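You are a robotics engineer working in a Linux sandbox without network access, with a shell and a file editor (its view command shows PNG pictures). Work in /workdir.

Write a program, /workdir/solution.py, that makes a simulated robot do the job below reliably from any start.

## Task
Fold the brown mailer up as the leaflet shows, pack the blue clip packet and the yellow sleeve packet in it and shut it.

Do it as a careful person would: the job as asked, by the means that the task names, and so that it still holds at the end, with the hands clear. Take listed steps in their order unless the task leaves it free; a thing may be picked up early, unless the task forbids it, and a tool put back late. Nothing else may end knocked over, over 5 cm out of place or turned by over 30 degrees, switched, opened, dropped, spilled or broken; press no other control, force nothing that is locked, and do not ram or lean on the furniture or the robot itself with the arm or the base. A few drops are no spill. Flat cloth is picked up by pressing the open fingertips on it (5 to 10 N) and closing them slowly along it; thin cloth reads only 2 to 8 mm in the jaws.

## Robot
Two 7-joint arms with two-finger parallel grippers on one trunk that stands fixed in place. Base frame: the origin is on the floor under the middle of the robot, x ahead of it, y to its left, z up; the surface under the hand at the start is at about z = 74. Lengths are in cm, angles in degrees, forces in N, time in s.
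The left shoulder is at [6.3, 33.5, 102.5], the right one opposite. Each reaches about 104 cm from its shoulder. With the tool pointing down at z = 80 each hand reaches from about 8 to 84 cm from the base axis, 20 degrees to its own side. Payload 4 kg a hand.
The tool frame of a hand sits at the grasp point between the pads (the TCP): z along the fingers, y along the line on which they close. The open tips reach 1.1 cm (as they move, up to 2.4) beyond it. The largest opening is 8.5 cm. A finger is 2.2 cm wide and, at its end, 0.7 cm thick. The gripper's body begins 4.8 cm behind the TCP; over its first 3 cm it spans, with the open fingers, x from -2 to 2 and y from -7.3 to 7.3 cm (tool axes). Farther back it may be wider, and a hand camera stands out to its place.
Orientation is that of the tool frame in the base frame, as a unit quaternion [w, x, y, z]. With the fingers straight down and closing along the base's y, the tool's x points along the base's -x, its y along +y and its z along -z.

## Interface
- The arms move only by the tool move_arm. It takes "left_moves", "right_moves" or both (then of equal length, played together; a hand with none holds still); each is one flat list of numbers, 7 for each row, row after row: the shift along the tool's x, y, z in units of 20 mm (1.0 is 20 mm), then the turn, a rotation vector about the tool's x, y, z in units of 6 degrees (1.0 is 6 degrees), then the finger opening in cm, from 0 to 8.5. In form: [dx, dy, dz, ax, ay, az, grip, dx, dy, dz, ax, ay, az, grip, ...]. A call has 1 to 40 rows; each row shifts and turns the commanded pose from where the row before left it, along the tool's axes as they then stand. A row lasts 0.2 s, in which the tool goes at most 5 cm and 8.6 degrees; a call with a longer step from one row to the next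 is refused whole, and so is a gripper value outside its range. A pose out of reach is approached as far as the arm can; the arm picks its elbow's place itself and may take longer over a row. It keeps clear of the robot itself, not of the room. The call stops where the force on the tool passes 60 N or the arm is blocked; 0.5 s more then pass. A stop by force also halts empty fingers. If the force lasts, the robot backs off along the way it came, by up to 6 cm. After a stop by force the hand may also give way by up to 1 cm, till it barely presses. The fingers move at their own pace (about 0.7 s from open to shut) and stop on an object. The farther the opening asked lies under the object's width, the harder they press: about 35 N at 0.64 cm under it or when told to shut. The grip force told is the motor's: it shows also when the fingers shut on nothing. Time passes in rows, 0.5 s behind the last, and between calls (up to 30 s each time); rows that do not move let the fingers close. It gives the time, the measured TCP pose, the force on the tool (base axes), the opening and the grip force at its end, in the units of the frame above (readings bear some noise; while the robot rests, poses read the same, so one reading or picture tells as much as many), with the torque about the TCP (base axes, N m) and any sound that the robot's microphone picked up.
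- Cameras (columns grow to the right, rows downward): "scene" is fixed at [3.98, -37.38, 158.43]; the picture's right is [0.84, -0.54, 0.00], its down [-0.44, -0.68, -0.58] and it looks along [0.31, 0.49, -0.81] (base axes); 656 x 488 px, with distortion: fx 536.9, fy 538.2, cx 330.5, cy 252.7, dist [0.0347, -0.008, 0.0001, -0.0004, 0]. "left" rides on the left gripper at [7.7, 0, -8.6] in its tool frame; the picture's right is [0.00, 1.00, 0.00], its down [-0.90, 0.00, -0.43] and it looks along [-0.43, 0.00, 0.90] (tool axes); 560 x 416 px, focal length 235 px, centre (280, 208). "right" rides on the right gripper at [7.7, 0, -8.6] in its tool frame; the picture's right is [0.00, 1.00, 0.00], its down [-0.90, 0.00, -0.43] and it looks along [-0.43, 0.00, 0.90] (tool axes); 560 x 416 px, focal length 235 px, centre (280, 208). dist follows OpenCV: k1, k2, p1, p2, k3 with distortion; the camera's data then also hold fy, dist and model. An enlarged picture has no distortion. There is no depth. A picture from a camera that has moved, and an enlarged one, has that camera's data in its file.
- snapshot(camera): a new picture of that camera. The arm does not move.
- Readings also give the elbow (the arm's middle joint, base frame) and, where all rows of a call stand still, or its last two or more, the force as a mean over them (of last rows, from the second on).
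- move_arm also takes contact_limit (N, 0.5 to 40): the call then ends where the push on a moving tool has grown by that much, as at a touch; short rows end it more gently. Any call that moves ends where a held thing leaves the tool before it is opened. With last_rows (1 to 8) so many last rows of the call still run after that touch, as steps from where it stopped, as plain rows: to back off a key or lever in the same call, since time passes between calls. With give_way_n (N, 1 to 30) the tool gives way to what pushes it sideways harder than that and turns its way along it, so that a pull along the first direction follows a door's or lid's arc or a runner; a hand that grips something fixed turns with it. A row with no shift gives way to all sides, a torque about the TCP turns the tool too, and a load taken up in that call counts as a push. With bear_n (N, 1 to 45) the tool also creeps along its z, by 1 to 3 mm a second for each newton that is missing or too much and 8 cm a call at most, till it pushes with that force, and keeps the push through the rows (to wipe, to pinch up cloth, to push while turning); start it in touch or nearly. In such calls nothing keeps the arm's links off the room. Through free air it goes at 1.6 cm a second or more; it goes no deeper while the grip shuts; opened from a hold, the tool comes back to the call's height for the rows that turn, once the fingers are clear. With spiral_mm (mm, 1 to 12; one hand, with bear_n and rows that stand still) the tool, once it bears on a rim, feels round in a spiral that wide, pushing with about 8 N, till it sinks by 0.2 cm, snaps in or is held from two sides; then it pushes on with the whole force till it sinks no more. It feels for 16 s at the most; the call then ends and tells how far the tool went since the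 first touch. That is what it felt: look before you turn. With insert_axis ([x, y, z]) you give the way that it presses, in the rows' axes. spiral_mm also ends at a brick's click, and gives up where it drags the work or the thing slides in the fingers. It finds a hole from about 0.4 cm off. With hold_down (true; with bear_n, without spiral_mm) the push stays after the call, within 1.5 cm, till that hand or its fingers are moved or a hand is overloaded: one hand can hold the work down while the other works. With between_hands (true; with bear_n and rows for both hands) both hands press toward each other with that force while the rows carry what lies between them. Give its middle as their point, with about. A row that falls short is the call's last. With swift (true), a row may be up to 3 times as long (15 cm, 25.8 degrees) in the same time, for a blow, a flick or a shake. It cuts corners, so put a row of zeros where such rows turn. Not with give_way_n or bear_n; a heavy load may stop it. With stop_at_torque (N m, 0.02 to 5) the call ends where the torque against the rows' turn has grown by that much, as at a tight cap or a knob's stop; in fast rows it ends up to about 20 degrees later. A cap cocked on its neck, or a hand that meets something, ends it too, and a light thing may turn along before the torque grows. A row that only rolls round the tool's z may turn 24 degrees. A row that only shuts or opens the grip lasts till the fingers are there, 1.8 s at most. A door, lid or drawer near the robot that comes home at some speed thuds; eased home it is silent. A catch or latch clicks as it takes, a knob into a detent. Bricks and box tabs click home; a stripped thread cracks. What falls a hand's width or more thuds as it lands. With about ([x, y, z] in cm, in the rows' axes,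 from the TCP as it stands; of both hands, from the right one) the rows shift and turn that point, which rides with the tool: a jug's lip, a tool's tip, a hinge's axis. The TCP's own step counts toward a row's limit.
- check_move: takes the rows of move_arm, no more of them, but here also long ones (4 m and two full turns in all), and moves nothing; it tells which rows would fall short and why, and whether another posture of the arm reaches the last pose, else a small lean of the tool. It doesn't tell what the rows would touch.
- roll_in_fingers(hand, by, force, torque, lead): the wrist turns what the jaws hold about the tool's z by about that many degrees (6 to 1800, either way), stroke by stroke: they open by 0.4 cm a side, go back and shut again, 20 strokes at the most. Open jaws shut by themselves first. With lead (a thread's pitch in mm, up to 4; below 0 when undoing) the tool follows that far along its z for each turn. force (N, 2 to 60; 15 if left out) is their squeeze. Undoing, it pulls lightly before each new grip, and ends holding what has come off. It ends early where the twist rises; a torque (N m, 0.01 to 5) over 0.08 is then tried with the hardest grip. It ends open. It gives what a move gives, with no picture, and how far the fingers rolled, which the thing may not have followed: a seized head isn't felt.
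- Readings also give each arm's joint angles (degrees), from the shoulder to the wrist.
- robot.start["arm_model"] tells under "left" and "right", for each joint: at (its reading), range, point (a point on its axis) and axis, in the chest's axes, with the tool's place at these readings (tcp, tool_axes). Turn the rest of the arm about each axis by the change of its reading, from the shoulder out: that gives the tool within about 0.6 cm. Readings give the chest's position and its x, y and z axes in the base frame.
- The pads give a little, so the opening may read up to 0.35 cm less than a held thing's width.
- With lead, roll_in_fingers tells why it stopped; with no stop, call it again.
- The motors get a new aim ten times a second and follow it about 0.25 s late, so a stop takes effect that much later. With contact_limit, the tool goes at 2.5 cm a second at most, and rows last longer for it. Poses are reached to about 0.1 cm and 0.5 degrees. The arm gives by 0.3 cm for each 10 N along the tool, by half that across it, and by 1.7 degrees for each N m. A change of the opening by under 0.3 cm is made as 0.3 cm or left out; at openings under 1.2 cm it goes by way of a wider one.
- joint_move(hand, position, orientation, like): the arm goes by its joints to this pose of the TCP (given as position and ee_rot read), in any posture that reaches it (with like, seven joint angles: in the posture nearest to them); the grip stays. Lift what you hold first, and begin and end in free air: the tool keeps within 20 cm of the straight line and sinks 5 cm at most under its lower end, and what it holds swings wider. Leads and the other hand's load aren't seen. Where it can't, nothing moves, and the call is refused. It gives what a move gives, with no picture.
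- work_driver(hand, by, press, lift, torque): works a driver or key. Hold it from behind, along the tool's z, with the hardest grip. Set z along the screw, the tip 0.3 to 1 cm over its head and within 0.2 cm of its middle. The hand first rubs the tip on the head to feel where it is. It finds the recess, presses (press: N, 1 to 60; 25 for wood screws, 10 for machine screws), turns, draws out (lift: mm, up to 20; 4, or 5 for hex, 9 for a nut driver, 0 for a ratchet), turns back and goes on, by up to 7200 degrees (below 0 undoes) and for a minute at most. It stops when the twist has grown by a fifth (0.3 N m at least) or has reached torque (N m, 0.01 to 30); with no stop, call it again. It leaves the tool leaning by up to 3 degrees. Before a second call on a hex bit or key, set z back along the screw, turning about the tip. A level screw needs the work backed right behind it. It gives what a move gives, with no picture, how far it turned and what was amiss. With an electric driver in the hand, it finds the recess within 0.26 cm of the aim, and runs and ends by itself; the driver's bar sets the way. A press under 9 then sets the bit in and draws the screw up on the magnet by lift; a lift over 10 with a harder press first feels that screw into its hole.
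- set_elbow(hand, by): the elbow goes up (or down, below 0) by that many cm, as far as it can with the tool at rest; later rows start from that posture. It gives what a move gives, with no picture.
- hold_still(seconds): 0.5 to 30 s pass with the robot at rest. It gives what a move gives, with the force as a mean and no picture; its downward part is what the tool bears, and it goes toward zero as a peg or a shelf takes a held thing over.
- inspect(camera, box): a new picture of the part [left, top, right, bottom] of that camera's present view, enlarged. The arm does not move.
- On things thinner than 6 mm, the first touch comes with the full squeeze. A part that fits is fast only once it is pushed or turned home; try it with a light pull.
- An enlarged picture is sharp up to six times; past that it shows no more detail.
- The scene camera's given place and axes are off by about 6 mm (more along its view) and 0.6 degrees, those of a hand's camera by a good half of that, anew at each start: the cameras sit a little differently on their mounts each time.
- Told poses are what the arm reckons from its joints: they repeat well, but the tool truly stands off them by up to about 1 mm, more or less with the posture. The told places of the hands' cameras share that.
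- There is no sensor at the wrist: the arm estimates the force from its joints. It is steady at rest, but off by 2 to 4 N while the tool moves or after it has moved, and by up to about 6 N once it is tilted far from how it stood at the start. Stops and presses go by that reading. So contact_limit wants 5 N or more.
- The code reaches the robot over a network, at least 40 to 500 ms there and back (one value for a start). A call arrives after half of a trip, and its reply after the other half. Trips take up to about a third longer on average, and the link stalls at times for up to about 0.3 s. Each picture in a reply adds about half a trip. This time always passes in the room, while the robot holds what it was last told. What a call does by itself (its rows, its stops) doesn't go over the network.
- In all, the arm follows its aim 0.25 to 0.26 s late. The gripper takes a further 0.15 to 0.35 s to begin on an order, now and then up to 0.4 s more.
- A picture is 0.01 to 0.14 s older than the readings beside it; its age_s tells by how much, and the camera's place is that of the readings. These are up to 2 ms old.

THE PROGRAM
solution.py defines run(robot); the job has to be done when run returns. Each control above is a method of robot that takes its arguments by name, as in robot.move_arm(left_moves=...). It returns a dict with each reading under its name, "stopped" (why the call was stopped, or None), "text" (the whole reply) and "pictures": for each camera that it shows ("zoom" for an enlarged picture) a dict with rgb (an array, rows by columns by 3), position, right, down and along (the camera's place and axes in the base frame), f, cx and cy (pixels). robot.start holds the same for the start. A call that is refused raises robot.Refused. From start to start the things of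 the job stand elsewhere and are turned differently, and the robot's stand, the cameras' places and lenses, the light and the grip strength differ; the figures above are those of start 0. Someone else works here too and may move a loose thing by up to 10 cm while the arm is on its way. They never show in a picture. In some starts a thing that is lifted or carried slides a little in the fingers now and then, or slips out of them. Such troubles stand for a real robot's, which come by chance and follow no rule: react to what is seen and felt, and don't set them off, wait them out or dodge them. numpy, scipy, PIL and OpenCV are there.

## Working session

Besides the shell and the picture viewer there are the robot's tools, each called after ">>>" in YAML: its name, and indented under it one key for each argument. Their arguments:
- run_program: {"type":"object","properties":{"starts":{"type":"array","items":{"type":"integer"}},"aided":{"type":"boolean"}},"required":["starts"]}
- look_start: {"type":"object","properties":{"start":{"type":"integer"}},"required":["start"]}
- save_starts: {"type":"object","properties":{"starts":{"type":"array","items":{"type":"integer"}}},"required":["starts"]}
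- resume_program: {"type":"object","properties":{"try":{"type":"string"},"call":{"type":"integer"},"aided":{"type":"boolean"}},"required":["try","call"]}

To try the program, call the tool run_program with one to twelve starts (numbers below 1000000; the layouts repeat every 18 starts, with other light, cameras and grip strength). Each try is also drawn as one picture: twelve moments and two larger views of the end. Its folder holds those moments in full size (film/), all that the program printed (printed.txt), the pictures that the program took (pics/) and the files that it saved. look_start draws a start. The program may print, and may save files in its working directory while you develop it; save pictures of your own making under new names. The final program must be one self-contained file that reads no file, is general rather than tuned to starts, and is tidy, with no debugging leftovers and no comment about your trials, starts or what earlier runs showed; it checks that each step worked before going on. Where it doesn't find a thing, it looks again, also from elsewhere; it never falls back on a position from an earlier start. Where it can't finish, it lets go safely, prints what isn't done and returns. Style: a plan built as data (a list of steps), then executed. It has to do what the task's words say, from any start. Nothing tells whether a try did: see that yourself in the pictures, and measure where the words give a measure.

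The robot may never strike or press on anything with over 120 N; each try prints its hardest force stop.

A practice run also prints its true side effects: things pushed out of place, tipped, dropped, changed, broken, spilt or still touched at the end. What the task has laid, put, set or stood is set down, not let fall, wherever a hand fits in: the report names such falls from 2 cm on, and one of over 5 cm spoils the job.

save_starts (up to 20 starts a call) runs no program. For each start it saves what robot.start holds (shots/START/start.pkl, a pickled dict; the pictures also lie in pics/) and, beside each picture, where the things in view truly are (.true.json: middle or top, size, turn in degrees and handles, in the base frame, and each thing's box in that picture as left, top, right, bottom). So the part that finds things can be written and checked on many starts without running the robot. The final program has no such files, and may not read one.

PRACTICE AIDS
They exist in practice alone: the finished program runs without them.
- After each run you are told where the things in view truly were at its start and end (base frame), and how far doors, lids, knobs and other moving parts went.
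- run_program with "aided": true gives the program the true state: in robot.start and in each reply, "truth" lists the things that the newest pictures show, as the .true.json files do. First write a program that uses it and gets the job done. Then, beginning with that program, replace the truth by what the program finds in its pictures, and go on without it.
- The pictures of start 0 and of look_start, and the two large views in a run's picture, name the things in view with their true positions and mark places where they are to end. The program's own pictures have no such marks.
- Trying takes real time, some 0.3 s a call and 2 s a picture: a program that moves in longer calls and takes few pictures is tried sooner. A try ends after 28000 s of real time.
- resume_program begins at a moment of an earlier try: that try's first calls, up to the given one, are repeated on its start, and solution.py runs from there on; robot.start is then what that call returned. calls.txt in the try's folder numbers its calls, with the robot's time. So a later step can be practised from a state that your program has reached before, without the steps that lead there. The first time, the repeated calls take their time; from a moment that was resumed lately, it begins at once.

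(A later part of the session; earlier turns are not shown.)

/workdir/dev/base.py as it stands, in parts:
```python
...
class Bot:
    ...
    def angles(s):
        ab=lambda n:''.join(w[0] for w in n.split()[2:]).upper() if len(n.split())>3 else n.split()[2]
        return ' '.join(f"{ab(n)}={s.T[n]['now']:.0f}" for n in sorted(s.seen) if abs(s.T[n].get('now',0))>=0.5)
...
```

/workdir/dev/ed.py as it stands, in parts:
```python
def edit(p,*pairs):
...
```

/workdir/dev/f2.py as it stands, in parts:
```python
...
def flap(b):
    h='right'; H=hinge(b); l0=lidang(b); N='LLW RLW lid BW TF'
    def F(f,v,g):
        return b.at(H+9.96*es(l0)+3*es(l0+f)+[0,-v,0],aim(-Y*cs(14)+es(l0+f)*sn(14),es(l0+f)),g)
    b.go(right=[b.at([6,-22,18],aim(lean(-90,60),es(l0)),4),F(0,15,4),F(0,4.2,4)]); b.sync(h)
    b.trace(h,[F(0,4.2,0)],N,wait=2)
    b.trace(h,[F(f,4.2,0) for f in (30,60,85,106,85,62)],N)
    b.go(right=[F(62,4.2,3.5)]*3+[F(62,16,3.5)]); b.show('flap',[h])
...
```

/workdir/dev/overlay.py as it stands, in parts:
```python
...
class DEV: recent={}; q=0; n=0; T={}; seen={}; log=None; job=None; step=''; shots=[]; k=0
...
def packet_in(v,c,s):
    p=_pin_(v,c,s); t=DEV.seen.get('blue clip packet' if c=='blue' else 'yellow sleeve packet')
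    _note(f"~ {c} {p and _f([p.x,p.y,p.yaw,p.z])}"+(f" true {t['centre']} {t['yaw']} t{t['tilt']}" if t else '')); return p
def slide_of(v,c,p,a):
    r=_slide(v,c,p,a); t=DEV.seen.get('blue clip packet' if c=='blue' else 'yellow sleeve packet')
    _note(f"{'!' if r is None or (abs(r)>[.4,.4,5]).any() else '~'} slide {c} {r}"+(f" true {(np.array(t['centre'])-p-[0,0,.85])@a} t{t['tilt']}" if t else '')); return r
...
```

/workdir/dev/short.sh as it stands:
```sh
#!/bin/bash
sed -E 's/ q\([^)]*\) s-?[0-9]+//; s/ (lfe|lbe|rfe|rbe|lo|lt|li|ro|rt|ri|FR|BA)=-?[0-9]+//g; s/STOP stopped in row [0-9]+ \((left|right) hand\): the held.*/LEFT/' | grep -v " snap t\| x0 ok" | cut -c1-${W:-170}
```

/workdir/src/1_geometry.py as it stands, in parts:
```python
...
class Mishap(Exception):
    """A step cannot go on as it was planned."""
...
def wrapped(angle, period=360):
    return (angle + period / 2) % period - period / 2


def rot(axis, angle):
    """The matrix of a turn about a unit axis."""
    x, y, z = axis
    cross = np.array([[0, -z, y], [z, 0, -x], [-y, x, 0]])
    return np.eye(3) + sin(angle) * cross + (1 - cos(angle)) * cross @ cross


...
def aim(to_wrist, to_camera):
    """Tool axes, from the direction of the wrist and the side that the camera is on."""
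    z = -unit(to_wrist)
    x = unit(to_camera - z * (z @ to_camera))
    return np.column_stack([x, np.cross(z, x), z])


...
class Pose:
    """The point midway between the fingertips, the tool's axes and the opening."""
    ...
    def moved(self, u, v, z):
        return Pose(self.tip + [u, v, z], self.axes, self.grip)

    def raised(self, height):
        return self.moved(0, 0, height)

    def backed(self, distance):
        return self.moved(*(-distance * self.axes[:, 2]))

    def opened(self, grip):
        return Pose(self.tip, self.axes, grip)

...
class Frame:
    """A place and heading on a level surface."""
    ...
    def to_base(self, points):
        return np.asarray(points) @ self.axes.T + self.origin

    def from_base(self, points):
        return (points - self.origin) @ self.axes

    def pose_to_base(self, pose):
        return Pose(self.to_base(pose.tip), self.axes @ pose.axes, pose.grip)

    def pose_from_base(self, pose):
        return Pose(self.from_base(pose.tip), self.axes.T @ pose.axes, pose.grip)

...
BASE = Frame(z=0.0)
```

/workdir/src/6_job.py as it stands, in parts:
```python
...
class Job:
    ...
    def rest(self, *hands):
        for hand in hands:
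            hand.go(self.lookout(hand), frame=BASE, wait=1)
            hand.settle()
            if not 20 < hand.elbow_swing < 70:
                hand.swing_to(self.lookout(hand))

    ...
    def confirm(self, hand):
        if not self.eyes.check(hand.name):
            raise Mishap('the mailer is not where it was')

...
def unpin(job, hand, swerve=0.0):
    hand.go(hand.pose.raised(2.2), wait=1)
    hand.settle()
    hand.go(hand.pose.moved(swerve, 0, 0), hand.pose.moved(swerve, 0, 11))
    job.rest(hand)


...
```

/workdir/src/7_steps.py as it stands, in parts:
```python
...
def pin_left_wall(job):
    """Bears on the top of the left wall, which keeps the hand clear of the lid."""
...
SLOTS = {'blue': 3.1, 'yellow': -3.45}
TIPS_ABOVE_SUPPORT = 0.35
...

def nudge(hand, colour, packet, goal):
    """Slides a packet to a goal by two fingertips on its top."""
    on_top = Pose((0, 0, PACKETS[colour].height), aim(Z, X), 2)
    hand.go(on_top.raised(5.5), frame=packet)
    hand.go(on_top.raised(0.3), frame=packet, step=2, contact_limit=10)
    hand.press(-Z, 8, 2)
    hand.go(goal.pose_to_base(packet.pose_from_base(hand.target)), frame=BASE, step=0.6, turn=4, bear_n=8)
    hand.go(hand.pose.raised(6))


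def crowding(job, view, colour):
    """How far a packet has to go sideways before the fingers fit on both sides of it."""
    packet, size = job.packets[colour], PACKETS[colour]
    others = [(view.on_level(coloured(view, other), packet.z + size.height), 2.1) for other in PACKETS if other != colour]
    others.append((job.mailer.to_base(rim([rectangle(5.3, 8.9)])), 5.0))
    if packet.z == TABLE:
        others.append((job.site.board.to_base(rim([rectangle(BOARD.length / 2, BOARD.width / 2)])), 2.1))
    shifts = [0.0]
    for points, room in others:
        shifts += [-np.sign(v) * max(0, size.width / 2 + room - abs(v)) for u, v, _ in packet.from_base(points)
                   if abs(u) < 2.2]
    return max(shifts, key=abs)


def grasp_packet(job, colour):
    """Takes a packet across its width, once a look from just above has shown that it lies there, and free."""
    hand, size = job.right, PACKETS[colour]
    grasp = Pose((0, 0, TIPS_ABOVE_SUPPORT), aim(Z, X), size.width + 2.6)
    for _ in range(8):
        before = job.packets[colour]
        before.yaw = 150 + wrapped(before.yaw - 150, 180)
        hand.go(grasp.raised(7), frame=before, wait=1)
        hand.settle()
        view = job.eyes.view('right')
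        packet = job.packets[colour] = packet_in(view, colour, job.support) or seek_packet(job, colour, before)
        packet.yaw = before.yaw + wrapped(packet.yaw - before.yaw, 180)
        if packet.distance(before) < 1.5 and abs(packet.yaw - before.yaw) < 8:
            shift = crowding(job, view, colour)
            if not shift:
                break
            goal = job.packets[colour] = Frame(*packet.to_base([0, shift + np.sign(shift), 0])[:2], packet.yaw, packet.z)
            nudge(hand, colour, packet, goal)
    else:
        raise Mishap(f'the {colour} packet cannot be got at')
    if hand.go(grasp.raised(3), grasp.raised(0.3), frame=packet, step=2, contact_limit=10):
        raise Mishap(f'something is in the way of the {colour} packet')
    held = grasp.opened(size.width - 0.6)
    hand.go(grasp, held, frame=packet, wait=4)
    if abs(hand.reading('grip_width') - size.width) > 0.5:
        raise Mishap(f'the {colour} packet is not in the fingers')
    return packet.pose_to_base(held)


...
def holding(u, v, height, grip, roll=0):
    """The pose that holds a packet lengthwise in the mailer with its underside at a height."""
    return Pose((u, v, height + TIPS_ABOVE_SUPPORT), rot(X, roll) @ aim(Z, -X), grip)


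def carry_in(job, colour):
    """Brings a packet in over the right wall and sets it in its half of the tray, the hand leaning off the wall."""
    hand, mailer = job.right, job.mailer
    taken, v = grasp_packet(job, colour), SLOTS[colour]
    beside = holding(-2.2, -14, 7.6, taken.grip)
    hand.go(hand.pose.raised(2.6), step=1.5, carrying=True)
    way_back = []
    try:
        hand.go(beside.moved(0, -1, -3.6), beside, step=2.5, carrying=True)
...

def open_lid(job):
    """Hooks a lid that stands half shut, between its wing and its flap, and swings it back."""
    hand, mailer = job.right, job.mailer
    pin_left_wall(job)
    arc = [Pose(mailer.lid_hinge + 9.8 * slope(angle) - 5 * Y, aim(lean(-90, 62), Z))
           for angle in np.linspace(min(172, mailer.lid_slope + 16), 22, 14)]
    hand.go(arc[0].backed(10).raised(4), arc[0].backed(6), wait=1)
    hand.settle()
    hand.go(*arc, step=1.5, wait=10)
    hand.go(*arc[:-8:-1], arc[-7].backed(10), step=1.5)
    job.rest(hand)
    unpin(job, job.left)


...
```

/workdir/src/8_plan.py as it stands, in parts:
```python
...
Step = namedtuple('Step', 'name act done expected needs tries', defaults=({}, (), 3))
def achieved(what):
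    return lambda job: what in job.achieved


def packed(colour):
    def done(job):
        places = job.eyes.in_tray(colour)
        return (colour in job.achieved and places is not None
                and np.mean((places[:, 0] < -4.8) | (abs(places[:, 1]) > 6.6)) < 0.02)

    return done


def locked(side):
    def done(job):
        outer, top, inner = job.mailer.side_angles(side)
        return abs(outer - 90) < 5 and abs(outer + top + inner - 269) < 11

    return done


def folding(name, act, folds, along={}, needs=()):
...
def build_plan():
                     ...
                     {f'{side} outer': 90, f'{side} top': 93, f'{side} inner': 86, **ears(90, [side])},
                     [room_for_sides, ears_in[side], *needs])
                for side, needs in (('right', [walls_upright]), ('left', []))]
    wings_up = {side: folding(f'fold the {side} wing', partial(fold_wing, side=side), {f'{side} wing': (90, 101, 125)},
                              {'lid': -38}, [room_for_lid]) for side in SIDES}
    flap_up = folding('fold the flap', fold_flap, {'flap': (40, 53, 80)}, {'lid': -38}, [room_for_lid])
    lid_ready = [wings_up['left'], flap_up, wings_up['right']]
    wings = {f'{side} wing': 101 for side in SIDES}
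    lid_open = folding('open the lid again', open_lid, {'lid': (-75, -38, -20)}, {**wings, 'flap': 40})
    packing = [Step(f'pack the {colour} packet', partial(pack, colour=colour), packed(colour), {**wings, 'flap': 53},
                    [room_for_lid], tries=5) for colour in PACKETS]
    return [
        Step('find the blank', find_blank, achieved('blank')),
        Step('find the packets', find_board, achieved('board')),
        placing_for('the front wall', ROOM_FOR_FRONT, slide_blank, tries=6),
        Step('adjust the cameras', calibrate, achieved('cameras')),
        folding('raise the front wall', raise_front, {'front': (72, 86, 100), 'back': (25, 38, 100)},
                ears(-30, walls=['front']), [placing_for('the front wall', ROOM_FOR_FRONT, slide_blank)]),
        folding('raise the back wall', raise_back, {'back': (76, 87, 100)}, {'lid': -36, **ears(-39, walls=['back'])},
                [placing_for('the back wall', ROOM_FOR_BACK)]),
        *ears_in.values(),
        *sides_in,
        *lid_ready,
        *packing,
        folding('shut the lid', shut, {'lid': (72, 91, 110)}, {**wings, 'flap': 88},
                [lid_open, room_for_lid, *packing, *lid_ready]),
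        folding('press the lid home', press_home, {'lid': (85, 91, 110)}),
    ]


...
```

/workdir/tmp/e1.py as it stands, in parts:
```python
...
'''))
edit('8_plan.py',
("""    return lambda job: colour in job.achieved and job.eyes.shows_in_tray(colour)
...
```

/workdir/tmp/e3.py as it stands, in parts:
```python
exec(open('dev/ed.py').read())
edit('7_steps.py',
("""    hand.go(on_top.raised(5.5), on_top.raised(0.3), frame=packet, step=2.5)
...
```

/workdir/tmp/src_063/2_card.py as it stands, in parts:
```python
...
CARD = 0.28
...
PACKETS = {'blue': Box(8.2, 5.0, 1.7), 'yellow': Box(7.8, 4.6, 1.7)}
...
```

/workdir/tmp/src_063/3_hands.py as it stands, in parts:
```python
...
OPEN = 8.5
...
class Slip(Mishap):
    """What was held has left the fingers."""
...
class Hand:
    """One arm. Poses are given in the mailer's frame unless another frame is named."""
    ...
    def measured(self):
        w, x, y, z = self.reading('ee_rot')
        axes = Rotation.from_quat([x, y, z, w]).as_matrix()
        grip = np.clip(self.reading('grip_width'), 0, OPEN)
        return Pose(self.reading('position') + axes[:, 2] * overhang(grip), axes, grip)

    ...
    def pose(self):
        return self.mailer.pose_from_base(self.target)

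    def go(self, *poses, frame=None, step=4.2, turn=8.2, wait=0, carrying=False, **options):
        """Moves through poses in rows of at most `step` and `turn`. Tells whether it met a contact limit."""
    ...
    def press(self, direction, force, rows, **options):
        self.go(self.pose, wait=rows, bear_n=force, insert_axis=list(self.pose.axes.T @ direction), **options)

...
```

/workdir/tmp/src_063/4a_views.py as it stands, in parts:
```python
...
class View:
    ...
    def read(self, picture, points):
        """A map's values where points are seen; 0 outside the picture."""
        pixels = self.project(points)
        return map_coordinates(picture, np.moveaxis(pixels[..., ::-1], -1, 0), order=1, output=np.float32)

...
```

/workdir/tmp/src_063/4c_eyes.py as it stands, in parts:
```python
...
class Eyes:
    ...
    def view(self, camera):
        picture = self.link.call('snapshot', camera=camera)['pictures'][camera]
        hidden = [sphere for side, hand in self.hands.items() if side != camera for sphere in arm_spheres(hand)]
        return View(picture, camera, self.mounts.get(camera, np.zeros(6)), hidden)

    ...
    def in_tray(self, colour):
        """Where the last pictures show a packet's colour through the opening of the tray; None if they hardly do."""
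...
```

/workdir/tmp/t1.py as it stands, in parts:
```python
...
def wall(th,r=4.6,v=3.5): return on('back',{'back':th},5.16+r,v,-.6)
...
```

```bash
cd /workdir; grep -l "lost what it held\|shifted in the fingers" runs/0*/log.txt; for f in $(grep -l "lost what it held\|shifted in the fingers" runs/0[56]*/log.txt); do echo "== $f"; grep -B9 "lost what it held\|shifted in the fingers" $f | dev/short.sh | sed -E 's/ LI=-4[0-9]//; s/ (lw=[0-9]+|rw=[0-9]+|FL=53)//g' | tail -9; done; grep -h "slide" runs/0[56]*/log.txt | grep -v "^~\|try\|^=" | awk '{print}' | cut -c1-110 | head -30; ls runs/063_start56 | grep -v shot_ | tr '\n' ' '
```

```text
runs/061_start60/log.txt
runs/061_start71/log.txt
runs/063_start56/log.txt
== runs/061_start60/log.txt
~ @291 check True 0.1s d(-0.0,-0.0,0.1) q0.97
292 move t601 r8 (0.00,0.04,8.10) F(2,2,-1) w4.6/17
! slide yellow [-0.32  1.6  -6.83]
294 move t606 r16 (4.80,-36.07,8.96) F(1,2,-1) w4.6/16
295 move t609 r5 (4.78,-36.09,2.84) F(1,1,-1) w4.6/17
296 move t610 r4 (4.82,-36.14,1.87) F(1,1,1) w4.6/16 STOP stopped in row 4 (right hand): the force on the tool changed by as much as was asked; the commanded pose now l
297 move t612 r4 (4.84,-36.13,1.74) F(1,1,0) w6.0/0
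298 move t613 r3 (4.83,-36.14,10.87) F(0,1,-0) w6.0/0
! Could not pack the yellow packet this time: the yellow packet has shifted in the fingers
== runs/061_start71/log.txt
~ @341 check True 0.1s d(0.0,-0.1,0.1) q1.00
342 move t650 r8 (-0.19,-0.01,8.15) F(-2,-0,-0) w4.6/25
! slide yellow [-3.21  3.27 16.66]
344 move t655 r21 (2.53,-47.99,8.86) F(-2,0,0) w4.6/25
345 move t658 r5 (2.44,-47.96,2.67) F(-1,1,1) w4.6/24
346 move t659 r4 (2.42,-47.97,1.84) F(-0,-1,2) w4.6/25 STOP stopped in row 4 (right hand): the force on the tool changed by as much as was asked; the commanded pose now l
347 move t661 r4 (2.44,-47.96,1.71) F(-0,-0,1) w6.0/0
348 move t662 r3 (2.47,-47.96,10.73) F(-2,-1,-0) w6.0/0
! Could not pack the yellow packet this time: the yellow packet has shifted in the fingers
== runs/063_start56/log.txt
~ blue (49.7,-25.6,-26.3,75.4) true [49.5, -25.7, 76.2] 154.0 t0
283 move t561 r4 (1.26,-46.22,2.06) F(1,0,1) w7.6/0 M(0.1,-0.1)y-0 LI=-38 b(1.1,-46.3,2.2)y-33t0 y(6.1,-38.8,2.2)y-33t0
284 move t564 r7 (1.28,-46.25,1.94) F(0,-0,0) w5.0/20 M(0.1,-0.1)y-0 LI=-38 b(1.2,-46.2,2.3)y-33t0 y(6.1,-38.8,2.2)y-33t0
285 move t564 r2 (1.29,-46.24,4.55) F(-0,-0,-1) w5.0/20 M(0.1,-0.1)y-0 LI=-38 b(1.2,-46.2,4.9)y-33t0 y(6.1,-38.8,2.2)y-33t0
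286 move t568 r15 (-2.19,-13.94,8.10) F(1,1,-0) w5.0/20 M(0.1,-0.1)y-0 LI=-38 b(-2.3,-14.1,8.4)y-0t0 y(6.1,-38.8,2.2)y-33t0
~ @287 check True 0.1s d(-0.0,-0.1,0.2) q1.00 err(-0.09,0.02,0.07) 
288 move t570 r6 (-2.19,-6.99,8.01) F(0,0,1) w4.3/0 M(0.1,-0.1)y-0 LI=-38 b(-2.1,-11.9,0.8)y-0t0 y(5.9,-38.7,2.2)y-33t0 LEFT
! Could not pack the blue packet this time: the right hand lost what it held
! slide blue [ 0.08 -0.57 -0.31] true [-0.06  0.01 -0.17] t0
! slide blue [ 0.15 -1.04 -0.8 ]
! slide yellow [-0.04  0.83 -9.41]
! slide blue [ 0.25 -0.66 -0.55]
! slide yellow [ 0.2  -0.41 -0.53]
! slide yellow [-0.32  1.6  -6.83]
! slide yellow [-0.34  1.32 -5.03]
! slide blue [ 0.08 -0.48  0.44]
! slide yellow [-0.47  1.46 -9.3 ]
! slide yellow [ -0.25   0.72 -11.45]
! slide yellow [-3.21  3.27 16.66]
! slide yellow [-0.2   0.85 -2.95]
! slide blue [-0.04 -0.45  0.35] true [-0.16  0.01 -0.16] t0
! slide yellow [ 0.12 -0.42 -1.15] true [ 0.08 -0.11 -0.13] t0
! slide yellow [ 0.1  -0.52 -2.91] true [-0.15 -0.02 -0.2 ] t0
! slide blue [-0.16 -0.44  0.07] true [-0.2  -0.08 -0.16] t1
calls.txt film film.png log.txt pics printed.txt shots.pkl solution.py state_00.pkl state_01.pkl state_02.pkl state_03.pkl state_04.pkl state_05.pkl state_06.pkl state_07.pkl state_08.pkl state_09.pkl state_10.pkl state_11.pkl state_12.pkl state_13.pkl state_14.pkl state_15.pkl state_16.pkl 
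```

```bash
cd /workdir; cat > tmp/e.py <<'E'
exec(open('dev/ed.py').read())
edit('7_steps.py',
(('def nudge(hand','def crowding'),'''def nudge(job, colour, goal, roll=0):
    """Slides a packet to a goal by the fingertips on its top."""
    hand, packet = job.right, job.packets[colour]
    on_top = Pose((0, 0, PACKETS[colour].height), rot(X, roll) @ aim(Z, X), 1.2 if roll else 2)
    hand.go(on_top.raised(6), frame=packet)
    hand.go(on_top.raised(0.4), frame=packet, step=2, contact_limit=10)
    hand.press(-Z, 8, 2)
    hand.go(goal.pose_to_base(packet.pose_from_base(hand.target)), frame=BASE, step=0.6, turn=4, bear_n=8)
    hand.go(hand.pose.raised(6))
    job.packets[colour] = goal


'''),
('''            goal = job.packets[colour] = Frame(*packet.to_base([0, shift + np.sign(shift), 0])[:2], packet.yaw, packet.z)
            nudge(hand, colour, packet, goal)
''','''            nudge(job, colour, Frame(*packet.to_base([0, shift + np.sign(shift), 0])[:2], packet.yaw, packet.z))
'''),
(('def carry_in(job','def open_lid'),'''def carry_in(job, colour, from_outside):
    """Brings a packet in over the right wall and sets it in its half of the tray, the hand leaning off the wall.

    If that cannot be done, the packet is put back where it was taken.
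    """
    def carry(*poses):
        hand.go(*poses, step=2.5, carrying=True)
        way.extend(poses)

    hand, mailer, way = job.right, job.mailer, []
    taken, v = grasp_packet(job, colour), SLOTS[colour]
    beside, over = holding(-2.2, -14, 7.6, taken.grip), holding(0, min(0, v + 1.4), 7.6, taken.grip)
    try:
        hand.go(hand.pose.raised(2.6), step=1.5, carrying=True)
        if from_outside:
            carry(beside.moved(0, -1, -3.6), beside)
            job.confirm(job.left)
            carry(beside.moved(0, 10, 0), over)
        else:
            carry(over)
        slide = slide_of(job.eyes.view('right'), colour, hand.measured().tip - TIPS_ABOVE_SUPPORT * Z, mailer.axes)
        if slide is None or np.any(abs(slide) > [2.3, 1.8, 18]):
            raise Mishap(f'the {colour} packet has shifted in the fingers')
        job.confirm(job.left)
        down = holding(0.15 - slide[0], v, CARD + 0.5, taken.grip, 11 * np.sign(v))
        carry(down.backed(7))
        set_down(hand, down)
    except Slip:
        job.packets[colour] = Frame(*hand.target.tip[:2], job.packets[colour].yaw)
        raise
    except Mishap:
        taken = mailer.pose_from_base(taken)
        carry(*way[::-1], taken.raised(5))
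        set_down(hand, taken)
        raise


def arrange(job, colour, v):
    """Slides a packet across the tray to a place, while the other hand holds the mailer."""
    hand, mailer = job.right, job.mailer
    hand.go(holding(-1, 0, 16, OPEN), holding(0, 0, 8, OPEN), wait=1)
    packet = packet_in(job.eyes.view('right'), colour, job.support)
    if packet is None:
        raise Mishap(f'the {colour} packet cannot be made out in the tray')
    packet.yaw = mailer.yaw + 180 + wrapped(packet.yaw - mailer.yaw, 180)
    job.packets[colour], now = packet, mailer.from_base(packet.origin)[1]
    if v or abs(now) > 1.2:
        job.rest(hand)
        pin_left_wall(job)
        hand.go(holding(-1, 0, 16, 2))
        nudge(job, colour, Frame(*mailer.to_base([0.15, v, 0])[:2], packet.yaw, packet.z), -10 * np.sign(v or now))
        job.rest(hand)
        unpin(job, job.left)


def pack(job, colour):
    """A packet that lies amiss in the tray is taken up again from its middle, or slid if the other one is there."""
    job.achieved.discard(colour)
    outside_tray, alone = job.eyes.in_tray(colour) is None, not job.achieved & set(PACKETS)
    if not outside_tray:
        arrange(job, colour, 0 if alone else SLOTS[colour])
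    if outside_tray or alone:
        carry_in(job, colour, outside_tray)
    job.achieved.add(colour)
    job.rest(job.right)


'''))
edit('8_plan.py',
(('def packed(colour)','def locked'),'''def packed(colour):
    return lambda job: colour in job.achieved and job.eyes.in_tray(colour) is not None


def in_its_half(colour):
    """The packet leaves room for the other one, for the wing and for the flap."""
    def done(job):
        places = job.eyes.in_tray(colour)
        if places is None:
            return False
        u, out = places[:, 0], places[:, 1] * np.sign(SLOTS[colour])
        return np.mean((u < -4.8) | (out < -1.3) | (out > 6.6)) < 0.02

    return done


'''),
(('    packing = [','    return [\n        Step(\'find the blank'),'''    blue_straight, yellow_straight = (Step(f'put the {colour} packet straight', partial(pack, colour=colour),
                                           in_its_half(colour), lid_as_folded) for colour in PACKETS)
'''),
('''    lid_open = folding''','''    lid_as_folded = {**wings, 'flap': 53}
    lid_open = folding'''),
('''        *packing,
''','''        *(Step(f'pack the {colour} packet', partial(pack, colour=colour), packed(colour), lid_as_folded,
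               [room_for_lid, *needs], tries=5) for colour, needs in (('blue', []), ('yellow', [blue_straight]))),
'''),
('*packing, *lid_ready','blue_straight, yellow_straight, *lid_ready'))
E
python3 tmp/e.py; cat > tmp/x_b.py <<'E'

# both packets are let fall over the tray; the first shut is reversed; the lid is pressed once more
_sd=set_down; _n=[0,0,0]
def set_down(hand,pose):
    _n[0]+=1
    if _n[0] not in (1,3): return _sd(hand,pose)
    p=Pose((0.3,-4.0,7.5),rot(Z,15)@aim(Z,-X),pose.grip) if _n[0]==1 else Pose((0,-0.8,7.5),rot(Z,5)@aim(Z,-X),pose.grip)
    hand.go(p,wait=2); hand.go(p.opened(6.5),wait=3)
    raise Slip('test')
_rd=Hand.reading
def _reading(s,w):
    r=_rd(s,w)
    if w=='force' and s.name=='right' and 'shut' in DEV.step and _n[1]==0 and sys._getframe(1).f_code.co_name=='advance':
        _n[2]+=1
        if _n[2]==6: _n[1]=1; return [0,0,20]
    return r
import sys
Hand.reading=_reading
_bp=build_plan
def build_plan():
    P=_bp(); c=[0]
    def done(job): c[0]+=1; return c[0]>1 and job.mailer.angles['lid']>85
    return P[:-1]+[P[-1]._replace(done=done)]
E
./build.py from=63/64:13 exp=tmp/x_b.py
```

```text
resume 063_start64 call 280
```

>>> resume_program:
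  try: "063_start64"
  call: 280
  aided: true

```text
start 64: the program ran to its end; ended at 947 s after 174 calls; force stops 1, the hardest at 60 N; side effects: sleeve packet was dropped, not set down; yellow sleeve packet was let fall 7 cm into its place; picture: runs/066_start64/film.png
truly, at the start (base frame, cm): brown mailer middle [39.0, 18.7, 74.1], turned -91.0 degrees; blue clip packet middle [45.9, -17.6, 76.2], turned -109.0 degrees; brown mailer inside top [39.4, 18.6, 74.3], turned -91.0 degrees; yellow sleeve packet middle [37.4, -14.7, 76.2], turned -109.0 degrees; brown mailer left lid wing middle [55.2, 28.3, 74.1], turned to 0.0 degrees (shut 90.0, open 0.0); brown mailer left back ear middle [47.1, 29.3, 74.1], turned to 0.0 degrees (shut 90.0, open 0.0); spares work board middle [40.7, -15.8, 74.7], turned -109.0 degrees; brown mailer left wall top middle [39.2, 33.7, 74.1], turned to -0.0 degrees (shut 90.0, open 0.0); brown mailer left inner wall middle [39.3, 36.9, 74.1], turned to -0.0 degrees (shut 90.0, open 0.0); brown mailer left outer wall middle [39.2, 30.5, 74.1], turned to -0.0 degrees (shut 90.0, open 0.0); brown mailer lid middle [55.1, 18.4, 74.1], turned to -0.0 degrees (shut 90.0, open 0.0); brown mailer back wall middle [47.2, 18.5, 74.1], turned to -0.0 degrees (shut 90.0, open 0.0); brown mailer tuck flap middle [62.6, 18.3, 74.1], turned to -0.0 degrees (shut 90.0, open 0.0); brown mailer right inner wall middle [38.8, 0.4, 74.1], turned to -0.0 degrees (shut 90.0, open 0.0); brown mailer left front ear middle [31.2, 29.5, 74.1], turned to -0.0 degrees (shut 90.0, open 0.0); brown mailer right wall top middle [38.8, 3.6, 74.1], turned to -0.0 degrees (shut 90.0, open 0.0)
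truly, at the end (base frame, cm): brown mailer left wall top middle [41.9, 29.0, 80.0], turned to 94.4 degrees (shut 90.0, open 0.0); brown mailer right wall top middle [44.4, 12.1, 80.0], turned to 91.2 degrees (shut 90.0, open 0.0); brown mailer left outer wall middle [41.8, 29.3, 77.1], turned to 89.6 degrees (shut 90.0, open 0.0); brown mailer left lid wing middle [42.2, 27.9, 77.7], turned to 99.0 degrees (shut 90.0, open 0.0); brown mailer left inner wall middle [41.9, 28.6, 77.1], turned to 84.9 degrees (shut 90.0, open 0.0); brown mailer right outer wall middle [44.4, 11.8, 77.1], turned to 89.5 degrees (shut 90.0, open 0.0); brown mailer right lid wing middle [44.3, 13.3, 77.7], turned to 99.9 degrees (shut 90.0, open 0.0); brown mailer right inner wall middle [44.3, 12.5, 77.2], turned to 88.1 degrees (shut 90.0, open 0.0); brown mailer lid middle [43.2, 20.6, 79.8], turned to 91.5 degrees (shut 90.0, open 0.0); brown mailer front wall middle [38.0, 19.8, 77.1], turned to 89.4 degrees (shut 90.0, open 0.0); brown mailer tuck flap middle [38.3, 19.8, 77.0], turned to 88.0 degrees (shut 90.0, open 0.0); brown mailer back wall middle [48.2, 21.3, 77.1], turned to 91.0 degrees (shut 90.0, open 0.0); mailer leaflet middle [75.7, 7.6, 87.3], turned -96.0 degrees; spares work board middle [40.7, -15.8, 74.7], turned -109.0 degrees
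truly, parts that move: brown mailer left lid wing turns from 90 (shut) to 0 (open) degrees: 0 at the start, 0 to 99.2 on the way, 99 at the end; brown mailer left back ear turns from 90 (shut) to 0 (open) degrees: 0 at the start, 0 to 0 on the way, 0 at the end; brown mailer left wall top turns from 90 (shut) to 0 (open) degrees: -0 at the start, -0 to 94.4 on the way, 94.4 at the end; brown mailer left inner wall turns from 90 (shut) to 0 (open) degrees: -0 at the start, -0 to 85.2 on the way, 84.9 at the end; brown mailer left outer wall turns from 90 (shut) to 0 (open) degrees: -0 at the start, -0 to 90.4 on the way, 89.6 at the end; brown mailer lid turns from 90 (shut) to 0 (open) degrees: -0 at the start, -84.9 to 91.5 on the way, 91.5 at the end; brown mailer back wall turns from 90 (shut) to 0 (open) degrees: -0 at the start, -0 to 91.3 on the way, 91 at the end; brown mailer tuck flap turns from 90 (shut) to 0 (open) degrees: -0 at the start, -0 to 115.7 on the way, 88 at the end
Could not pack the blue packet this time: test
Could not pack the yellow packet this time: test
Could not shut the lid this time: the lid has caught on a wall
While drawing back: the left hand stopped: stopped in row 3 (left hand): the force on the tool passed its limit at 60 N (the readings are from after the stop); the commanded pose is now the measured one
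The mailer is folded, packed and shut.
```

```bash
cd /workdir; cat runs/066_start64/log.txt | dev/short.sh | grep -v "^~ @" | sed -E 's/ LI=-4[0-9]//; s/ (lw=99|rw=100|rw=99|FL=53)//g; s/ y\(-[89]\.[0-9],-3[0-9.,]*\)y6.t0//; s/ move t[0-9]+//; s/STOP.*/STOP/' | awk '!/ l[0-9]+ \(/' | sed -n '9,150p' | cut -c1-140
```

```text
288 r6 (0.05,0.02,8.05) F(0,-1,-1) w5.0/38 M(0.2,0.1)y-0 b(-0.0,-0.0,8.5)y-0t0
~ slide blue [-0.11 -0.14  1.09] true [-0.1  -0.02  0.05] t0
291 r2 (0.34,1.67,8.13) F(1,-2,-1) w5.0/38 M(0.1,0.1)y-0 b(0.2,1.6,8.6)y-0t11
292 r5 (0.41,-4.04,7.65) F(-0,-1,0) w5.0/37 M(0.1,0.1)y-0 b(0.3,-4.1,8.1)y15t0
293 r4 (0.43,-4.02,7.53) F(-1,-1,0) w6.5/0 M(0.1,0.1)y-0 b(0.3,-4.2,1.1)y15t0
! Could not pack the blue packet this time: test
295 r3 (0.38,-4.04,7.55) F(-0,-1,0) w8.0/0 M(0.1,0.1)y-0 b(0.3,-4.2,1.1)y15t0
296 r8 (0.34,-4.00,22.00) F(2,-1,1) w8.0/0 M(0.1,0.1)y-0 b(0.3,-4.2,1.1)y15t0
297 r7 (2.34,-17.27,26.74) F(4,-3,-1) w8.3/0 M(0.1,0.1)y-0 b(0.3,-4.2,1.1)y15t0
# try 2 pack the blue packet at (42.2,20.4,6.2) LI=-39 lw=100
~ tray blue u[-4.12  4.6 ] v[-7.34 -0.28]
300 r9 (-0.00,-0.05,8.19) F(0,0,0) w8.3/0 M(0.1,-0.0)y-0 b(0.3,-4.2,1.1)y15t0
~ blue (43.0,16.2,20.2,74.3) true [42.9, 16.2, 75.1] 21.0 t0
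302 r8 (2.31,-17.13,26.67) F(2,-3,-2) w8.3/0 M(0.1,-0.0)y-0 b(0.3,-4.2,1.1)y15t0
308 Hl(9.14,5.89)34 r5 (-0.93,-0.18,16.42) F(2,-1,-1) w2.0/0 M(0.1,-0.1)y-0 b(0.3,-4.4,1.2)y15t0
309 Hl(9.14,5.90)34 r3 (0.34,-4.50,7.99) F(-0,-0,1) w1.1/0 M(0.1,-0.1)y-0 b(0.3,-4.4,1.2)y15t0
310 Hl(9.14,5.90)34 r3 (0.41,-4.53,2.32) F(1,-2,0) w1.1/0 M(0.1,-0.1)y-0 b(0.3,-4.4,1.2)y15t0
311 Hl(9.13,5.89)33 r3 (0.36,-4.39,2.14) F(-1,-1,7) w1.1/0 M(0.1,-0.1)y-0 b(0.3,-4.4,1.1)y15t0
312 Hl(9.13,5.89)33 r8 (0.38,-0.15,1.83) F(-1,-3,9) w1.2/1 M(0.1,-0.1)y-0 b(0.4,-1.0,1.1)y12t0
313 Hl(9.14,5.89)33 r2 (0.18,-0.19,7.24) F(1,-0,1) w1.1/0 M(0.1,-0.1)y-0 b(0.4,-1.0,1.2)y12t0
314 Hl(9.10,5.89)33 r8 (2.32,-17.27,26.30) F(2,-4,-0) w8.5/0 M(0.1,-0.1)y-0 b(0.4,-1.0,1.2)y12t0
319 r8 (0.19,0.08,7.62) F(0,-2,-0) w7.7/0 M(0.1,-0.1)y-0 b(0.4,-1.0,1.1)y12t0
~ blue (42.8,19.7,18.1,74.3) true [42.7, 19.6, 75.1] 18.0 t0
321 r5 (0.60,-0.91,0.94) F(-0,-2,1) w7.7/0 M(0.1,-0.1)y-0 b(0.4,-1.0,1.1)y12t0
322 r7 (0.60,-0.91,0.69) F(-0,-2,-0) w5.0/37 M(0.1,-0.1)y-0 b(0.5,-1.0,1.2)y12t0
323 r2 (0.57,-0.86,3.35) F(0,-0,0) w5.0/37 M(0.1,-0.1)y-0 b(0.6,-0.9,3.9)y12t0
324 r2 (-0.08,-0.05,8.07) F(-1,-0,-1) w5.0/38 M(0.1,-0.1)y-0 b(-0.2,-0.1,8.6)y1t0
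~ slide blue [-0.01 -0.08  2.37] true [ 0.01 -0.04  0.03] t0
327 r2 (0.18,1.72,8.15) F(1,-1,-0) w5.0/37 M(0.1,0.0)y-0 b(0.2,1.6,8.7)y1t11
328 r5 (0.08,2.89,2.14) F(0,-1,0) w5.0/38 M(0.1,0.0)y-0 b(0.0,2.8,2.6)y1t11
329 r5 (0.13,3.07,1.10) F(0,-2,0) w5.0/38 M(0.1,0.0)y-0 b(0.1,2.9,1.6)y1t11 STOP
330 r4 (0.12,3.03,0.97) F(1,-1,0) w5.9/0 M(0.1,0.0)y-0 b(0.1,2.9,1.1)y-0t0
331 r3 (0.15,1.26,9.86) F(1,-1,0) w5.9/0 M(0.1,0.0)y-0 b(0.1,2.9,1.1)y-0t0
332 r8 (2.34,-17.44,26.72) F(2,-4,-1) w8.5/0 M(0.1,0.0)y-0 b(0.1,2.9,1.1)y-0t0
~ tray blue u[-4.06  4.18] v[-0.4   5.47]
= 13 pack the blue packet @280 x2 ok t690 (42.2,20.4,6.0) LI=-39 lw=101
## 14 pack the yellow packet @334
~ tray blue u[-4.06  4.18] v[-0.4   5.47]
# try 1 pack the yellow packet at (42.2,20.4,6.0) LI=-39 lw=101
335 r16 (-8.39,-34.46,8.68) F(0,-1,1) w7.3/0 M(0.1,-0.1)y-0 b(0.1,2.9,1.1)y-0t0
~ yellow (37.2,-14.7,70.7,75.4) true [37.4, -14.7, 76.2] -109.0 t0
337 r4 (-8.64,-34.37,2.08) F(0,-1,1) w7.3/0 M(0.1,-0.1)y-0 b(0.1,2.9,1.1)y-0t0
338 r7 (-8.62,-34.40,1.82) F(0,-1,0) w4.6/37 M(0.1,-0.1)y-0 b(0.1,2.9,1.1)y-0t0
339 r2 (-8.62,-34.39,4.47) F(0,-2,-0) w4.6/38 M(0.1,-0.1)y-0 b(0.1,2.9,1.1)y-0t0
340 r17 (-2.26,-13.98,8.19) F(0,-1,-0) w4.6/38 M(0.1,-0.1)y-0 b(0.1,2.9,1.1)y-0t0 y(-2.4,-14.0,8.7)y-0t1
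342 r6 (-0.08,-2.09,8.19) F(0,-1,0) w4.6/38 M(0.1,0.0)y-0 b(0.1,2.9,1.1)y-0t0 y(-0.2,-2.1,8.7)y-0t1
~ slide yellow [ 0.06 -0.2  -1.86] true [-0.02  0.02  0.11] t1
345 r2 (0.07,-2.05,8.26) F(-1,-0,0) w4.6/38 M(0.1,0.0)y-0 b(0.1,2.9,1.1)y-0t0 y(0.0,-2.0,8.8)y1t10
346 r4 (-0.04,-0.81,7.82) F(-1,-0,-1) w4.6/38 M(0.1,0.0)y-0 b(0.1,2.9,1.1)y-0t0 y(-0.1,-0.8,8.3)y6t1
347 r5 (-0.02,-0.79,7.75) F(-0,-1,-1) w6.5/0 M(0.1,0.1)y-0 b(0.1,3.0,1.1)y-0t0 y(0.1,-2.3,1.1)y-1t0
! Could not pack the yellow packet this time: test
349 r3 (-0.03,-0.76,7.73) F(-1,-1,-1) w8.1/0 M(0.1,0.1)y-0 b(0.1,3.0,1.1)y-0t0 y(0.1,-2.3,1.1)y-1t0
350 r8 (-0.00,-0.83,21.98) F(1,-1,-0) w8.1/0 M(0.1,0.1)y-0 b(0.1,3.0,1.1)y-0t0 y(0.1,-2.3,1.1)y-1t0
351 r6 (2.28,-17.31,26.74) F(2,-3,-2) w8.5/0 M(0.1,0.1)y-0 b(0.1,3.0,1.1)y-0t0 y(0.1,-2.3,1.1)y-1t0
~ tray blue u[-4.05  4.22] v[0.33 5.52]
# try 2 pack the yellow packet at (42.2,20.5,6.0) LI=-39 lw=101
~ tray yellow u[-3.99  3.98] v[-5.29  0.11]
354 r9 (-0.02,0.03,8.45) F(0,-0,-1) w8.5/0 M(0.1,0.0)y-0 b(0.1,2.9,1.1)y-0t0 y(0.1,-2.4,1.1)y-1t0
~ yellow (42.6,18.2,4.0,74.3) true [42.5, 18.1, 75.1] 5.0 t0
356 r8 (2.32,-17.36,26.87) F(4,-2,-2) w8.5/0 M(0.1,0.0)y-0 b(0.1,2.9,1.1)y-0t0 y(0.1,-2.4,1.1)y-1t0
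362 Hl(9.11,5.94)33 r5 (-1.02,-0.03,16.35) F(2,1,1) w2.0/0 M(0.1,-0.0)y0 b(0.1,2.9,1.1)y0t0 y(0.0,-2.4,1.1)y-1t0
363 Hl(9.11,5.93)34 r3 (-0.05,-2.38,8.04) F(-1,0,2) w1.2/0 M(0.1,-0.0)y0 b(0.1,2.9,1.1)y0t0 y(0.0,-2.4,1.1)y-1t0
364 Hl(9.11,5.93)34 r3 (-0.00,-2.40,2.31) F(-0,-1,2) w1.2/0 M(0.1,-0.0)y0 b(0.1,2.9,1.1)y0t0 y(0.0,-2.4,1.1)y-1t0
365 Hl(9.11,5.93)33 r3 (-0.02,-2.37,2.16) F(-0,-1,6) w1.1/0 M(0.1,-0.0)y0 b(0.1,2.9,1.1)y0t0 y(0.0,-2.4,1.1)y-1t0
366 Hl(9.11,5.93)33 r2 (-0.10,-3.16,2.17) F(-1,2,7) w1.2/1 M(0.1,-0.0)y0 b(0.1,2.9,1.1)y0t0 y(0.1,-3.2,1.1)y0t0
367 Hl(9.11,5.93)34 r2 (-0.05,-3.50,7.77) F(0,-1,-1) w1.2/0 M(0.1,-0.0)y0 b(0.1,2.9,1.1)y0t0 y(0.1,-3.2,1.1)y0t0
368 Hl(9.08,5.93)33 r7 (2.42,-17.49,26.55) F(3,-3,-1) w8.5/0 M(0.1,-0.0)y0 b(0.1,2.9,1.1)y0t0 y(0.1,-3.2,1.1)y0t0
373 r2 (2.35,-17.28,26.77) F(3,-4,-2) w8.5/0 M(0.1,-0.0)y0 b(0.1,2.9,1.1)y0t0 y(0.1,-3.2,1.1)y0t0
~ tray yellow u[-4.02  3.94] v[-5.73 -0.29]
= 14 pack the yellow packet @334 x2 ok t758 (42.2,20.5,5.8) LI=-39 FL=52 lw=101
## 15 shut the lid @375
~ tray blue u[-4.09  4.22] v[-0.01  5.43]
~ tray yellow u[-4.02  3.94] v[-5.73 -0.29]
# try 1 shut the lid at (42.2,20.5,5.8) LI=-39 FL=52 lw=101
381 Hl(9.15,5.80)35 r18 (15.19,-0.40,17.81) F(2,-3,-0) w4.6/0 M(0.1,-0.1)y0
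382 Hl(9.16,5.79)36 r21 (-1.70,-0.50,12.86) F(-1,-0,3) w4.6/0 M(0.1,-0.1)y0 LI=40 FL=75
383 Hl(9.15,5.78)36 r3 (-1.89,-0.50,11.35) F(-2,1,4) w4.1/1 M(0.1,-0.1)y0 LI=45 FL=91
384 Hl(9.16,5.78)36 r2 (-1.24,-0.49,10.82) F(-3,-1,4) w3.5/1 M(0.2,-0.1)y0 LI=46 FL=111
385 Hl(9.16,5.78)36 r2 (-1.73,-0.49,9.75) F(-3,-0,3) w3.8/1 M(0.2,-0.1)y0 LI=53 FL=109
386 Hl(9.16,5.78)36 r2 (-2.06,-0.51,8.65) F(-2,-1,3) w3.9/2 M(0.2,-0.1)y0 LI=61 FL=110
387 Hl(9.15,5.76)34 r35 (5.12,-12.11,26.04) F(1,-1,1) w4.6/0 M(0.2,-0.1)y0 LI=22 FL=63
! Could not shut the lid this time: the lid has caught on a wall
388 Hl(9.15,5.76)34 r12 (2.36,-17.30,26.80) F(4,-3,-0) w8.5/0 M(0.2,-0.1)y0 LI=22 FL=63
! While drawing back: the left hand stopped: stopped in row 3 (left hand): the force on the tool passed its limit at 60 N (the readings are 
# try 1 open the lid again at (42.3,20.4,6.0) LI=21 FL=62
401 Hl(9.12,5.89)36 r15 (-0.98,-10.27,16.53) F(3,-6,-2) w0.0/30 M(0.0,-0.1)y0 LI=22 FL=63
402 Hl(9.52,5.85)36 r27 (15.12,-5.77,9.92) F(8,-14,0) w0.0/31 M(0.7,-0.1)y3t5 LI=-85 FL=116 rw=104
403 Hl(9.15,5.91)35 r14 (8.36,-13.90,20.03) F(1,-6,-2) w0.0/31 M(0.7,-0.1)y3 LI=-36 FL=68
404 Hl(9.15,5.91)35 r13 (2.38,-17.34,26.79) F(2,-3,-2) w8.5/0 M(0.6,-0.1)y3 LI=-36 FL=68
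= + open the lid again @395 x1 ok t841 (42.9,20.6,8.6) LI=-36 FL=68 lw=101 rw=101
~ tray blue u[-4.14  4.2 ] v[-0.05  5.51]
~ tray yellow u[-3.98  3.95] v[-5.76 -0.21]
# try 2 shut the lid at (42.9,20.6,8.6) LI=-36 FL=68 lw=101 rw=101
416 Hl(9.18,5.88)36 r18 (13.54,-0.46,18.42) F(2,-3,-1) w4.6/0 M(0.1,-0.1)y1 LI=-37 FL=68
417 Hl(9.16,5.87)36 r20 (-1.68,-0.51,12.78) F(0,-3,2) w4.7/1 M(0.1,-0.1)y1 LI=32 FL=88
418 Hl(9.16,5.86)36 r3 (-1.81,-0.50,11.20) F(-1,-1,3) w4.1/1 M(0.1,-0.1)y1 LI=43 FL=97
419 Hl(9.16,5.86)36 r2 (-1.15,-0.53,10.77) F(-2,-1,4) w3.5/1 M(0.1,-0.1)y1 LI=44 FL=115
420 Hl(9.16,5.86)35 r2 (-1.69,-0.53,9.56) F(-2,-2,3) w3.8/1 M(0.1,-0.1)y1 LI=53 FL=113
421 Hl(9.16,5.86)35 r2 (-1.99,-0.47,8.63) F(0,-2,4) w4.0/4 M(0.1,-0.1)y1 LI=58 FL=113
422 Hl(9.16,5.86)35 r2 (-2.36,-0.51,7.63) F(-2,-2,5) w4.7/2 M(0.1,-0.1)y1 LI=66 FL=105
423 Hl(9.17,5.86)35 r1 (-3.11,-0.55,7.45) F(0,-2,2) w6.0/0 M(0.1,-0.1)y1 LI=67 FL=104
424 Hl(9.16,5.85)35 r3 (-4.61,-0.56,7.71) F(2,-2,1) w8.1/2 M(0.1,-0.1)y1 LI=69 FL=104
425 Hl(9.16,5.84)35 r2 (-5.59,-0.50,7.13) F(2,-1,-0) w8.5/0 M(0.1,-0.1)y1 LI=81 FL=98
426 Hl(9.16,5.84)35 r2 (-5.62,-0.48,6.21) F(1,-1,2) w8.5/1 M(0.1,-0.1)y1 LI=92 FL=88
427 hold t887
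428 Hl(9.16,5.84)35 r2 (-5.69,-0.51,7.14) F(1,-0,-1) w8.5/0 M(0.1,-0.1)y1 LI=92 FL=88
429 Hl(9.16,5.83)35 r6 (-5.67,-14.54,18.08) F(1,-0,-0) w8.5/0 M(0.1,-0.1)y1 LI=92 FL=88
430 Hl(9.17,5.83)34 r13 (2.28,-17.31,26.76) F(3,-3,-1) w8.5/0 M(0.1,-0.1)y1 LI=92 FL=88
! @436 track True 5.3s d(0.1,-0.1,0.0) q0.99 err(-0.08,0.02,-0.20) FL=-8
= 15 shut the lid @375 x2 ok t901 (42.9,20.5,8.5) LI=95 FL=80 lw=101 rw=101
## 16 press the lid home @436
# try 1 press the lid home at (42.9,20.5,8.5) LI=95 FL=80 lw=101 rw=101
! @438 check True 0.1s d(-0.0,0.1,-0.1) q1.00 err(-0.13,0.09,-0.34) FL=-6 LI=4
! @441 check True 0.1s d(0.0,0.0,0.2) q1.00 err(-0.14,0.10,-0.19) FL=-6
442 Hl(9.16,5.89)34 r12 (-5.42,-0.50,15.14) F(1,-1,0) w8.5/0 M(0.2,-0.1)y1 LI=92 FL=88
443 Hl(9.16,5.89)35 r8 (-5.43,-0.49,7.14) F(0,-1,-0) w8.5/0 M(0.2,-0.1)y1 LI=92 FL=88
444 Hl(9.15,5.89)34 r2 (-5.49,-0.49,6.27) F(1,-3,3) w8.5/0 M(0.2,-0.1)y1 LI=92 FL=88
445 hold t932
446 Hl(9.16,5.92)34 r2 (-5.52,-0.51,7.12) F(1,-2,0) w8.5/0 M(0.2,-0.0)y-0 LI=92 FL=88
447 Hl(9.16,5.91)34 r6 (-5.57,-14.54,18.11) F(0,-2,0) w8.5/0 M(0.2,-0.0)y-0 LI=92 FL=88
448 Hl(9.16,5.91)34 r13 (2.42,-17.31,26.86) F(3,-3,-2) w8.5/0 M(0.2,-0.0)y-0 LI=92 FL=88
! @454 track True 1.2s d(0.1,-0.1,-0.3) q1.00 err(-0.11,0.00,-0.36) FL=-6
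= 16 press the lid home @436 x1 ok t946 (43.0,20.5,8.2) LI=91 FL=82 lw=101 rw=101
! The mailer is folded, packed and shut.
```

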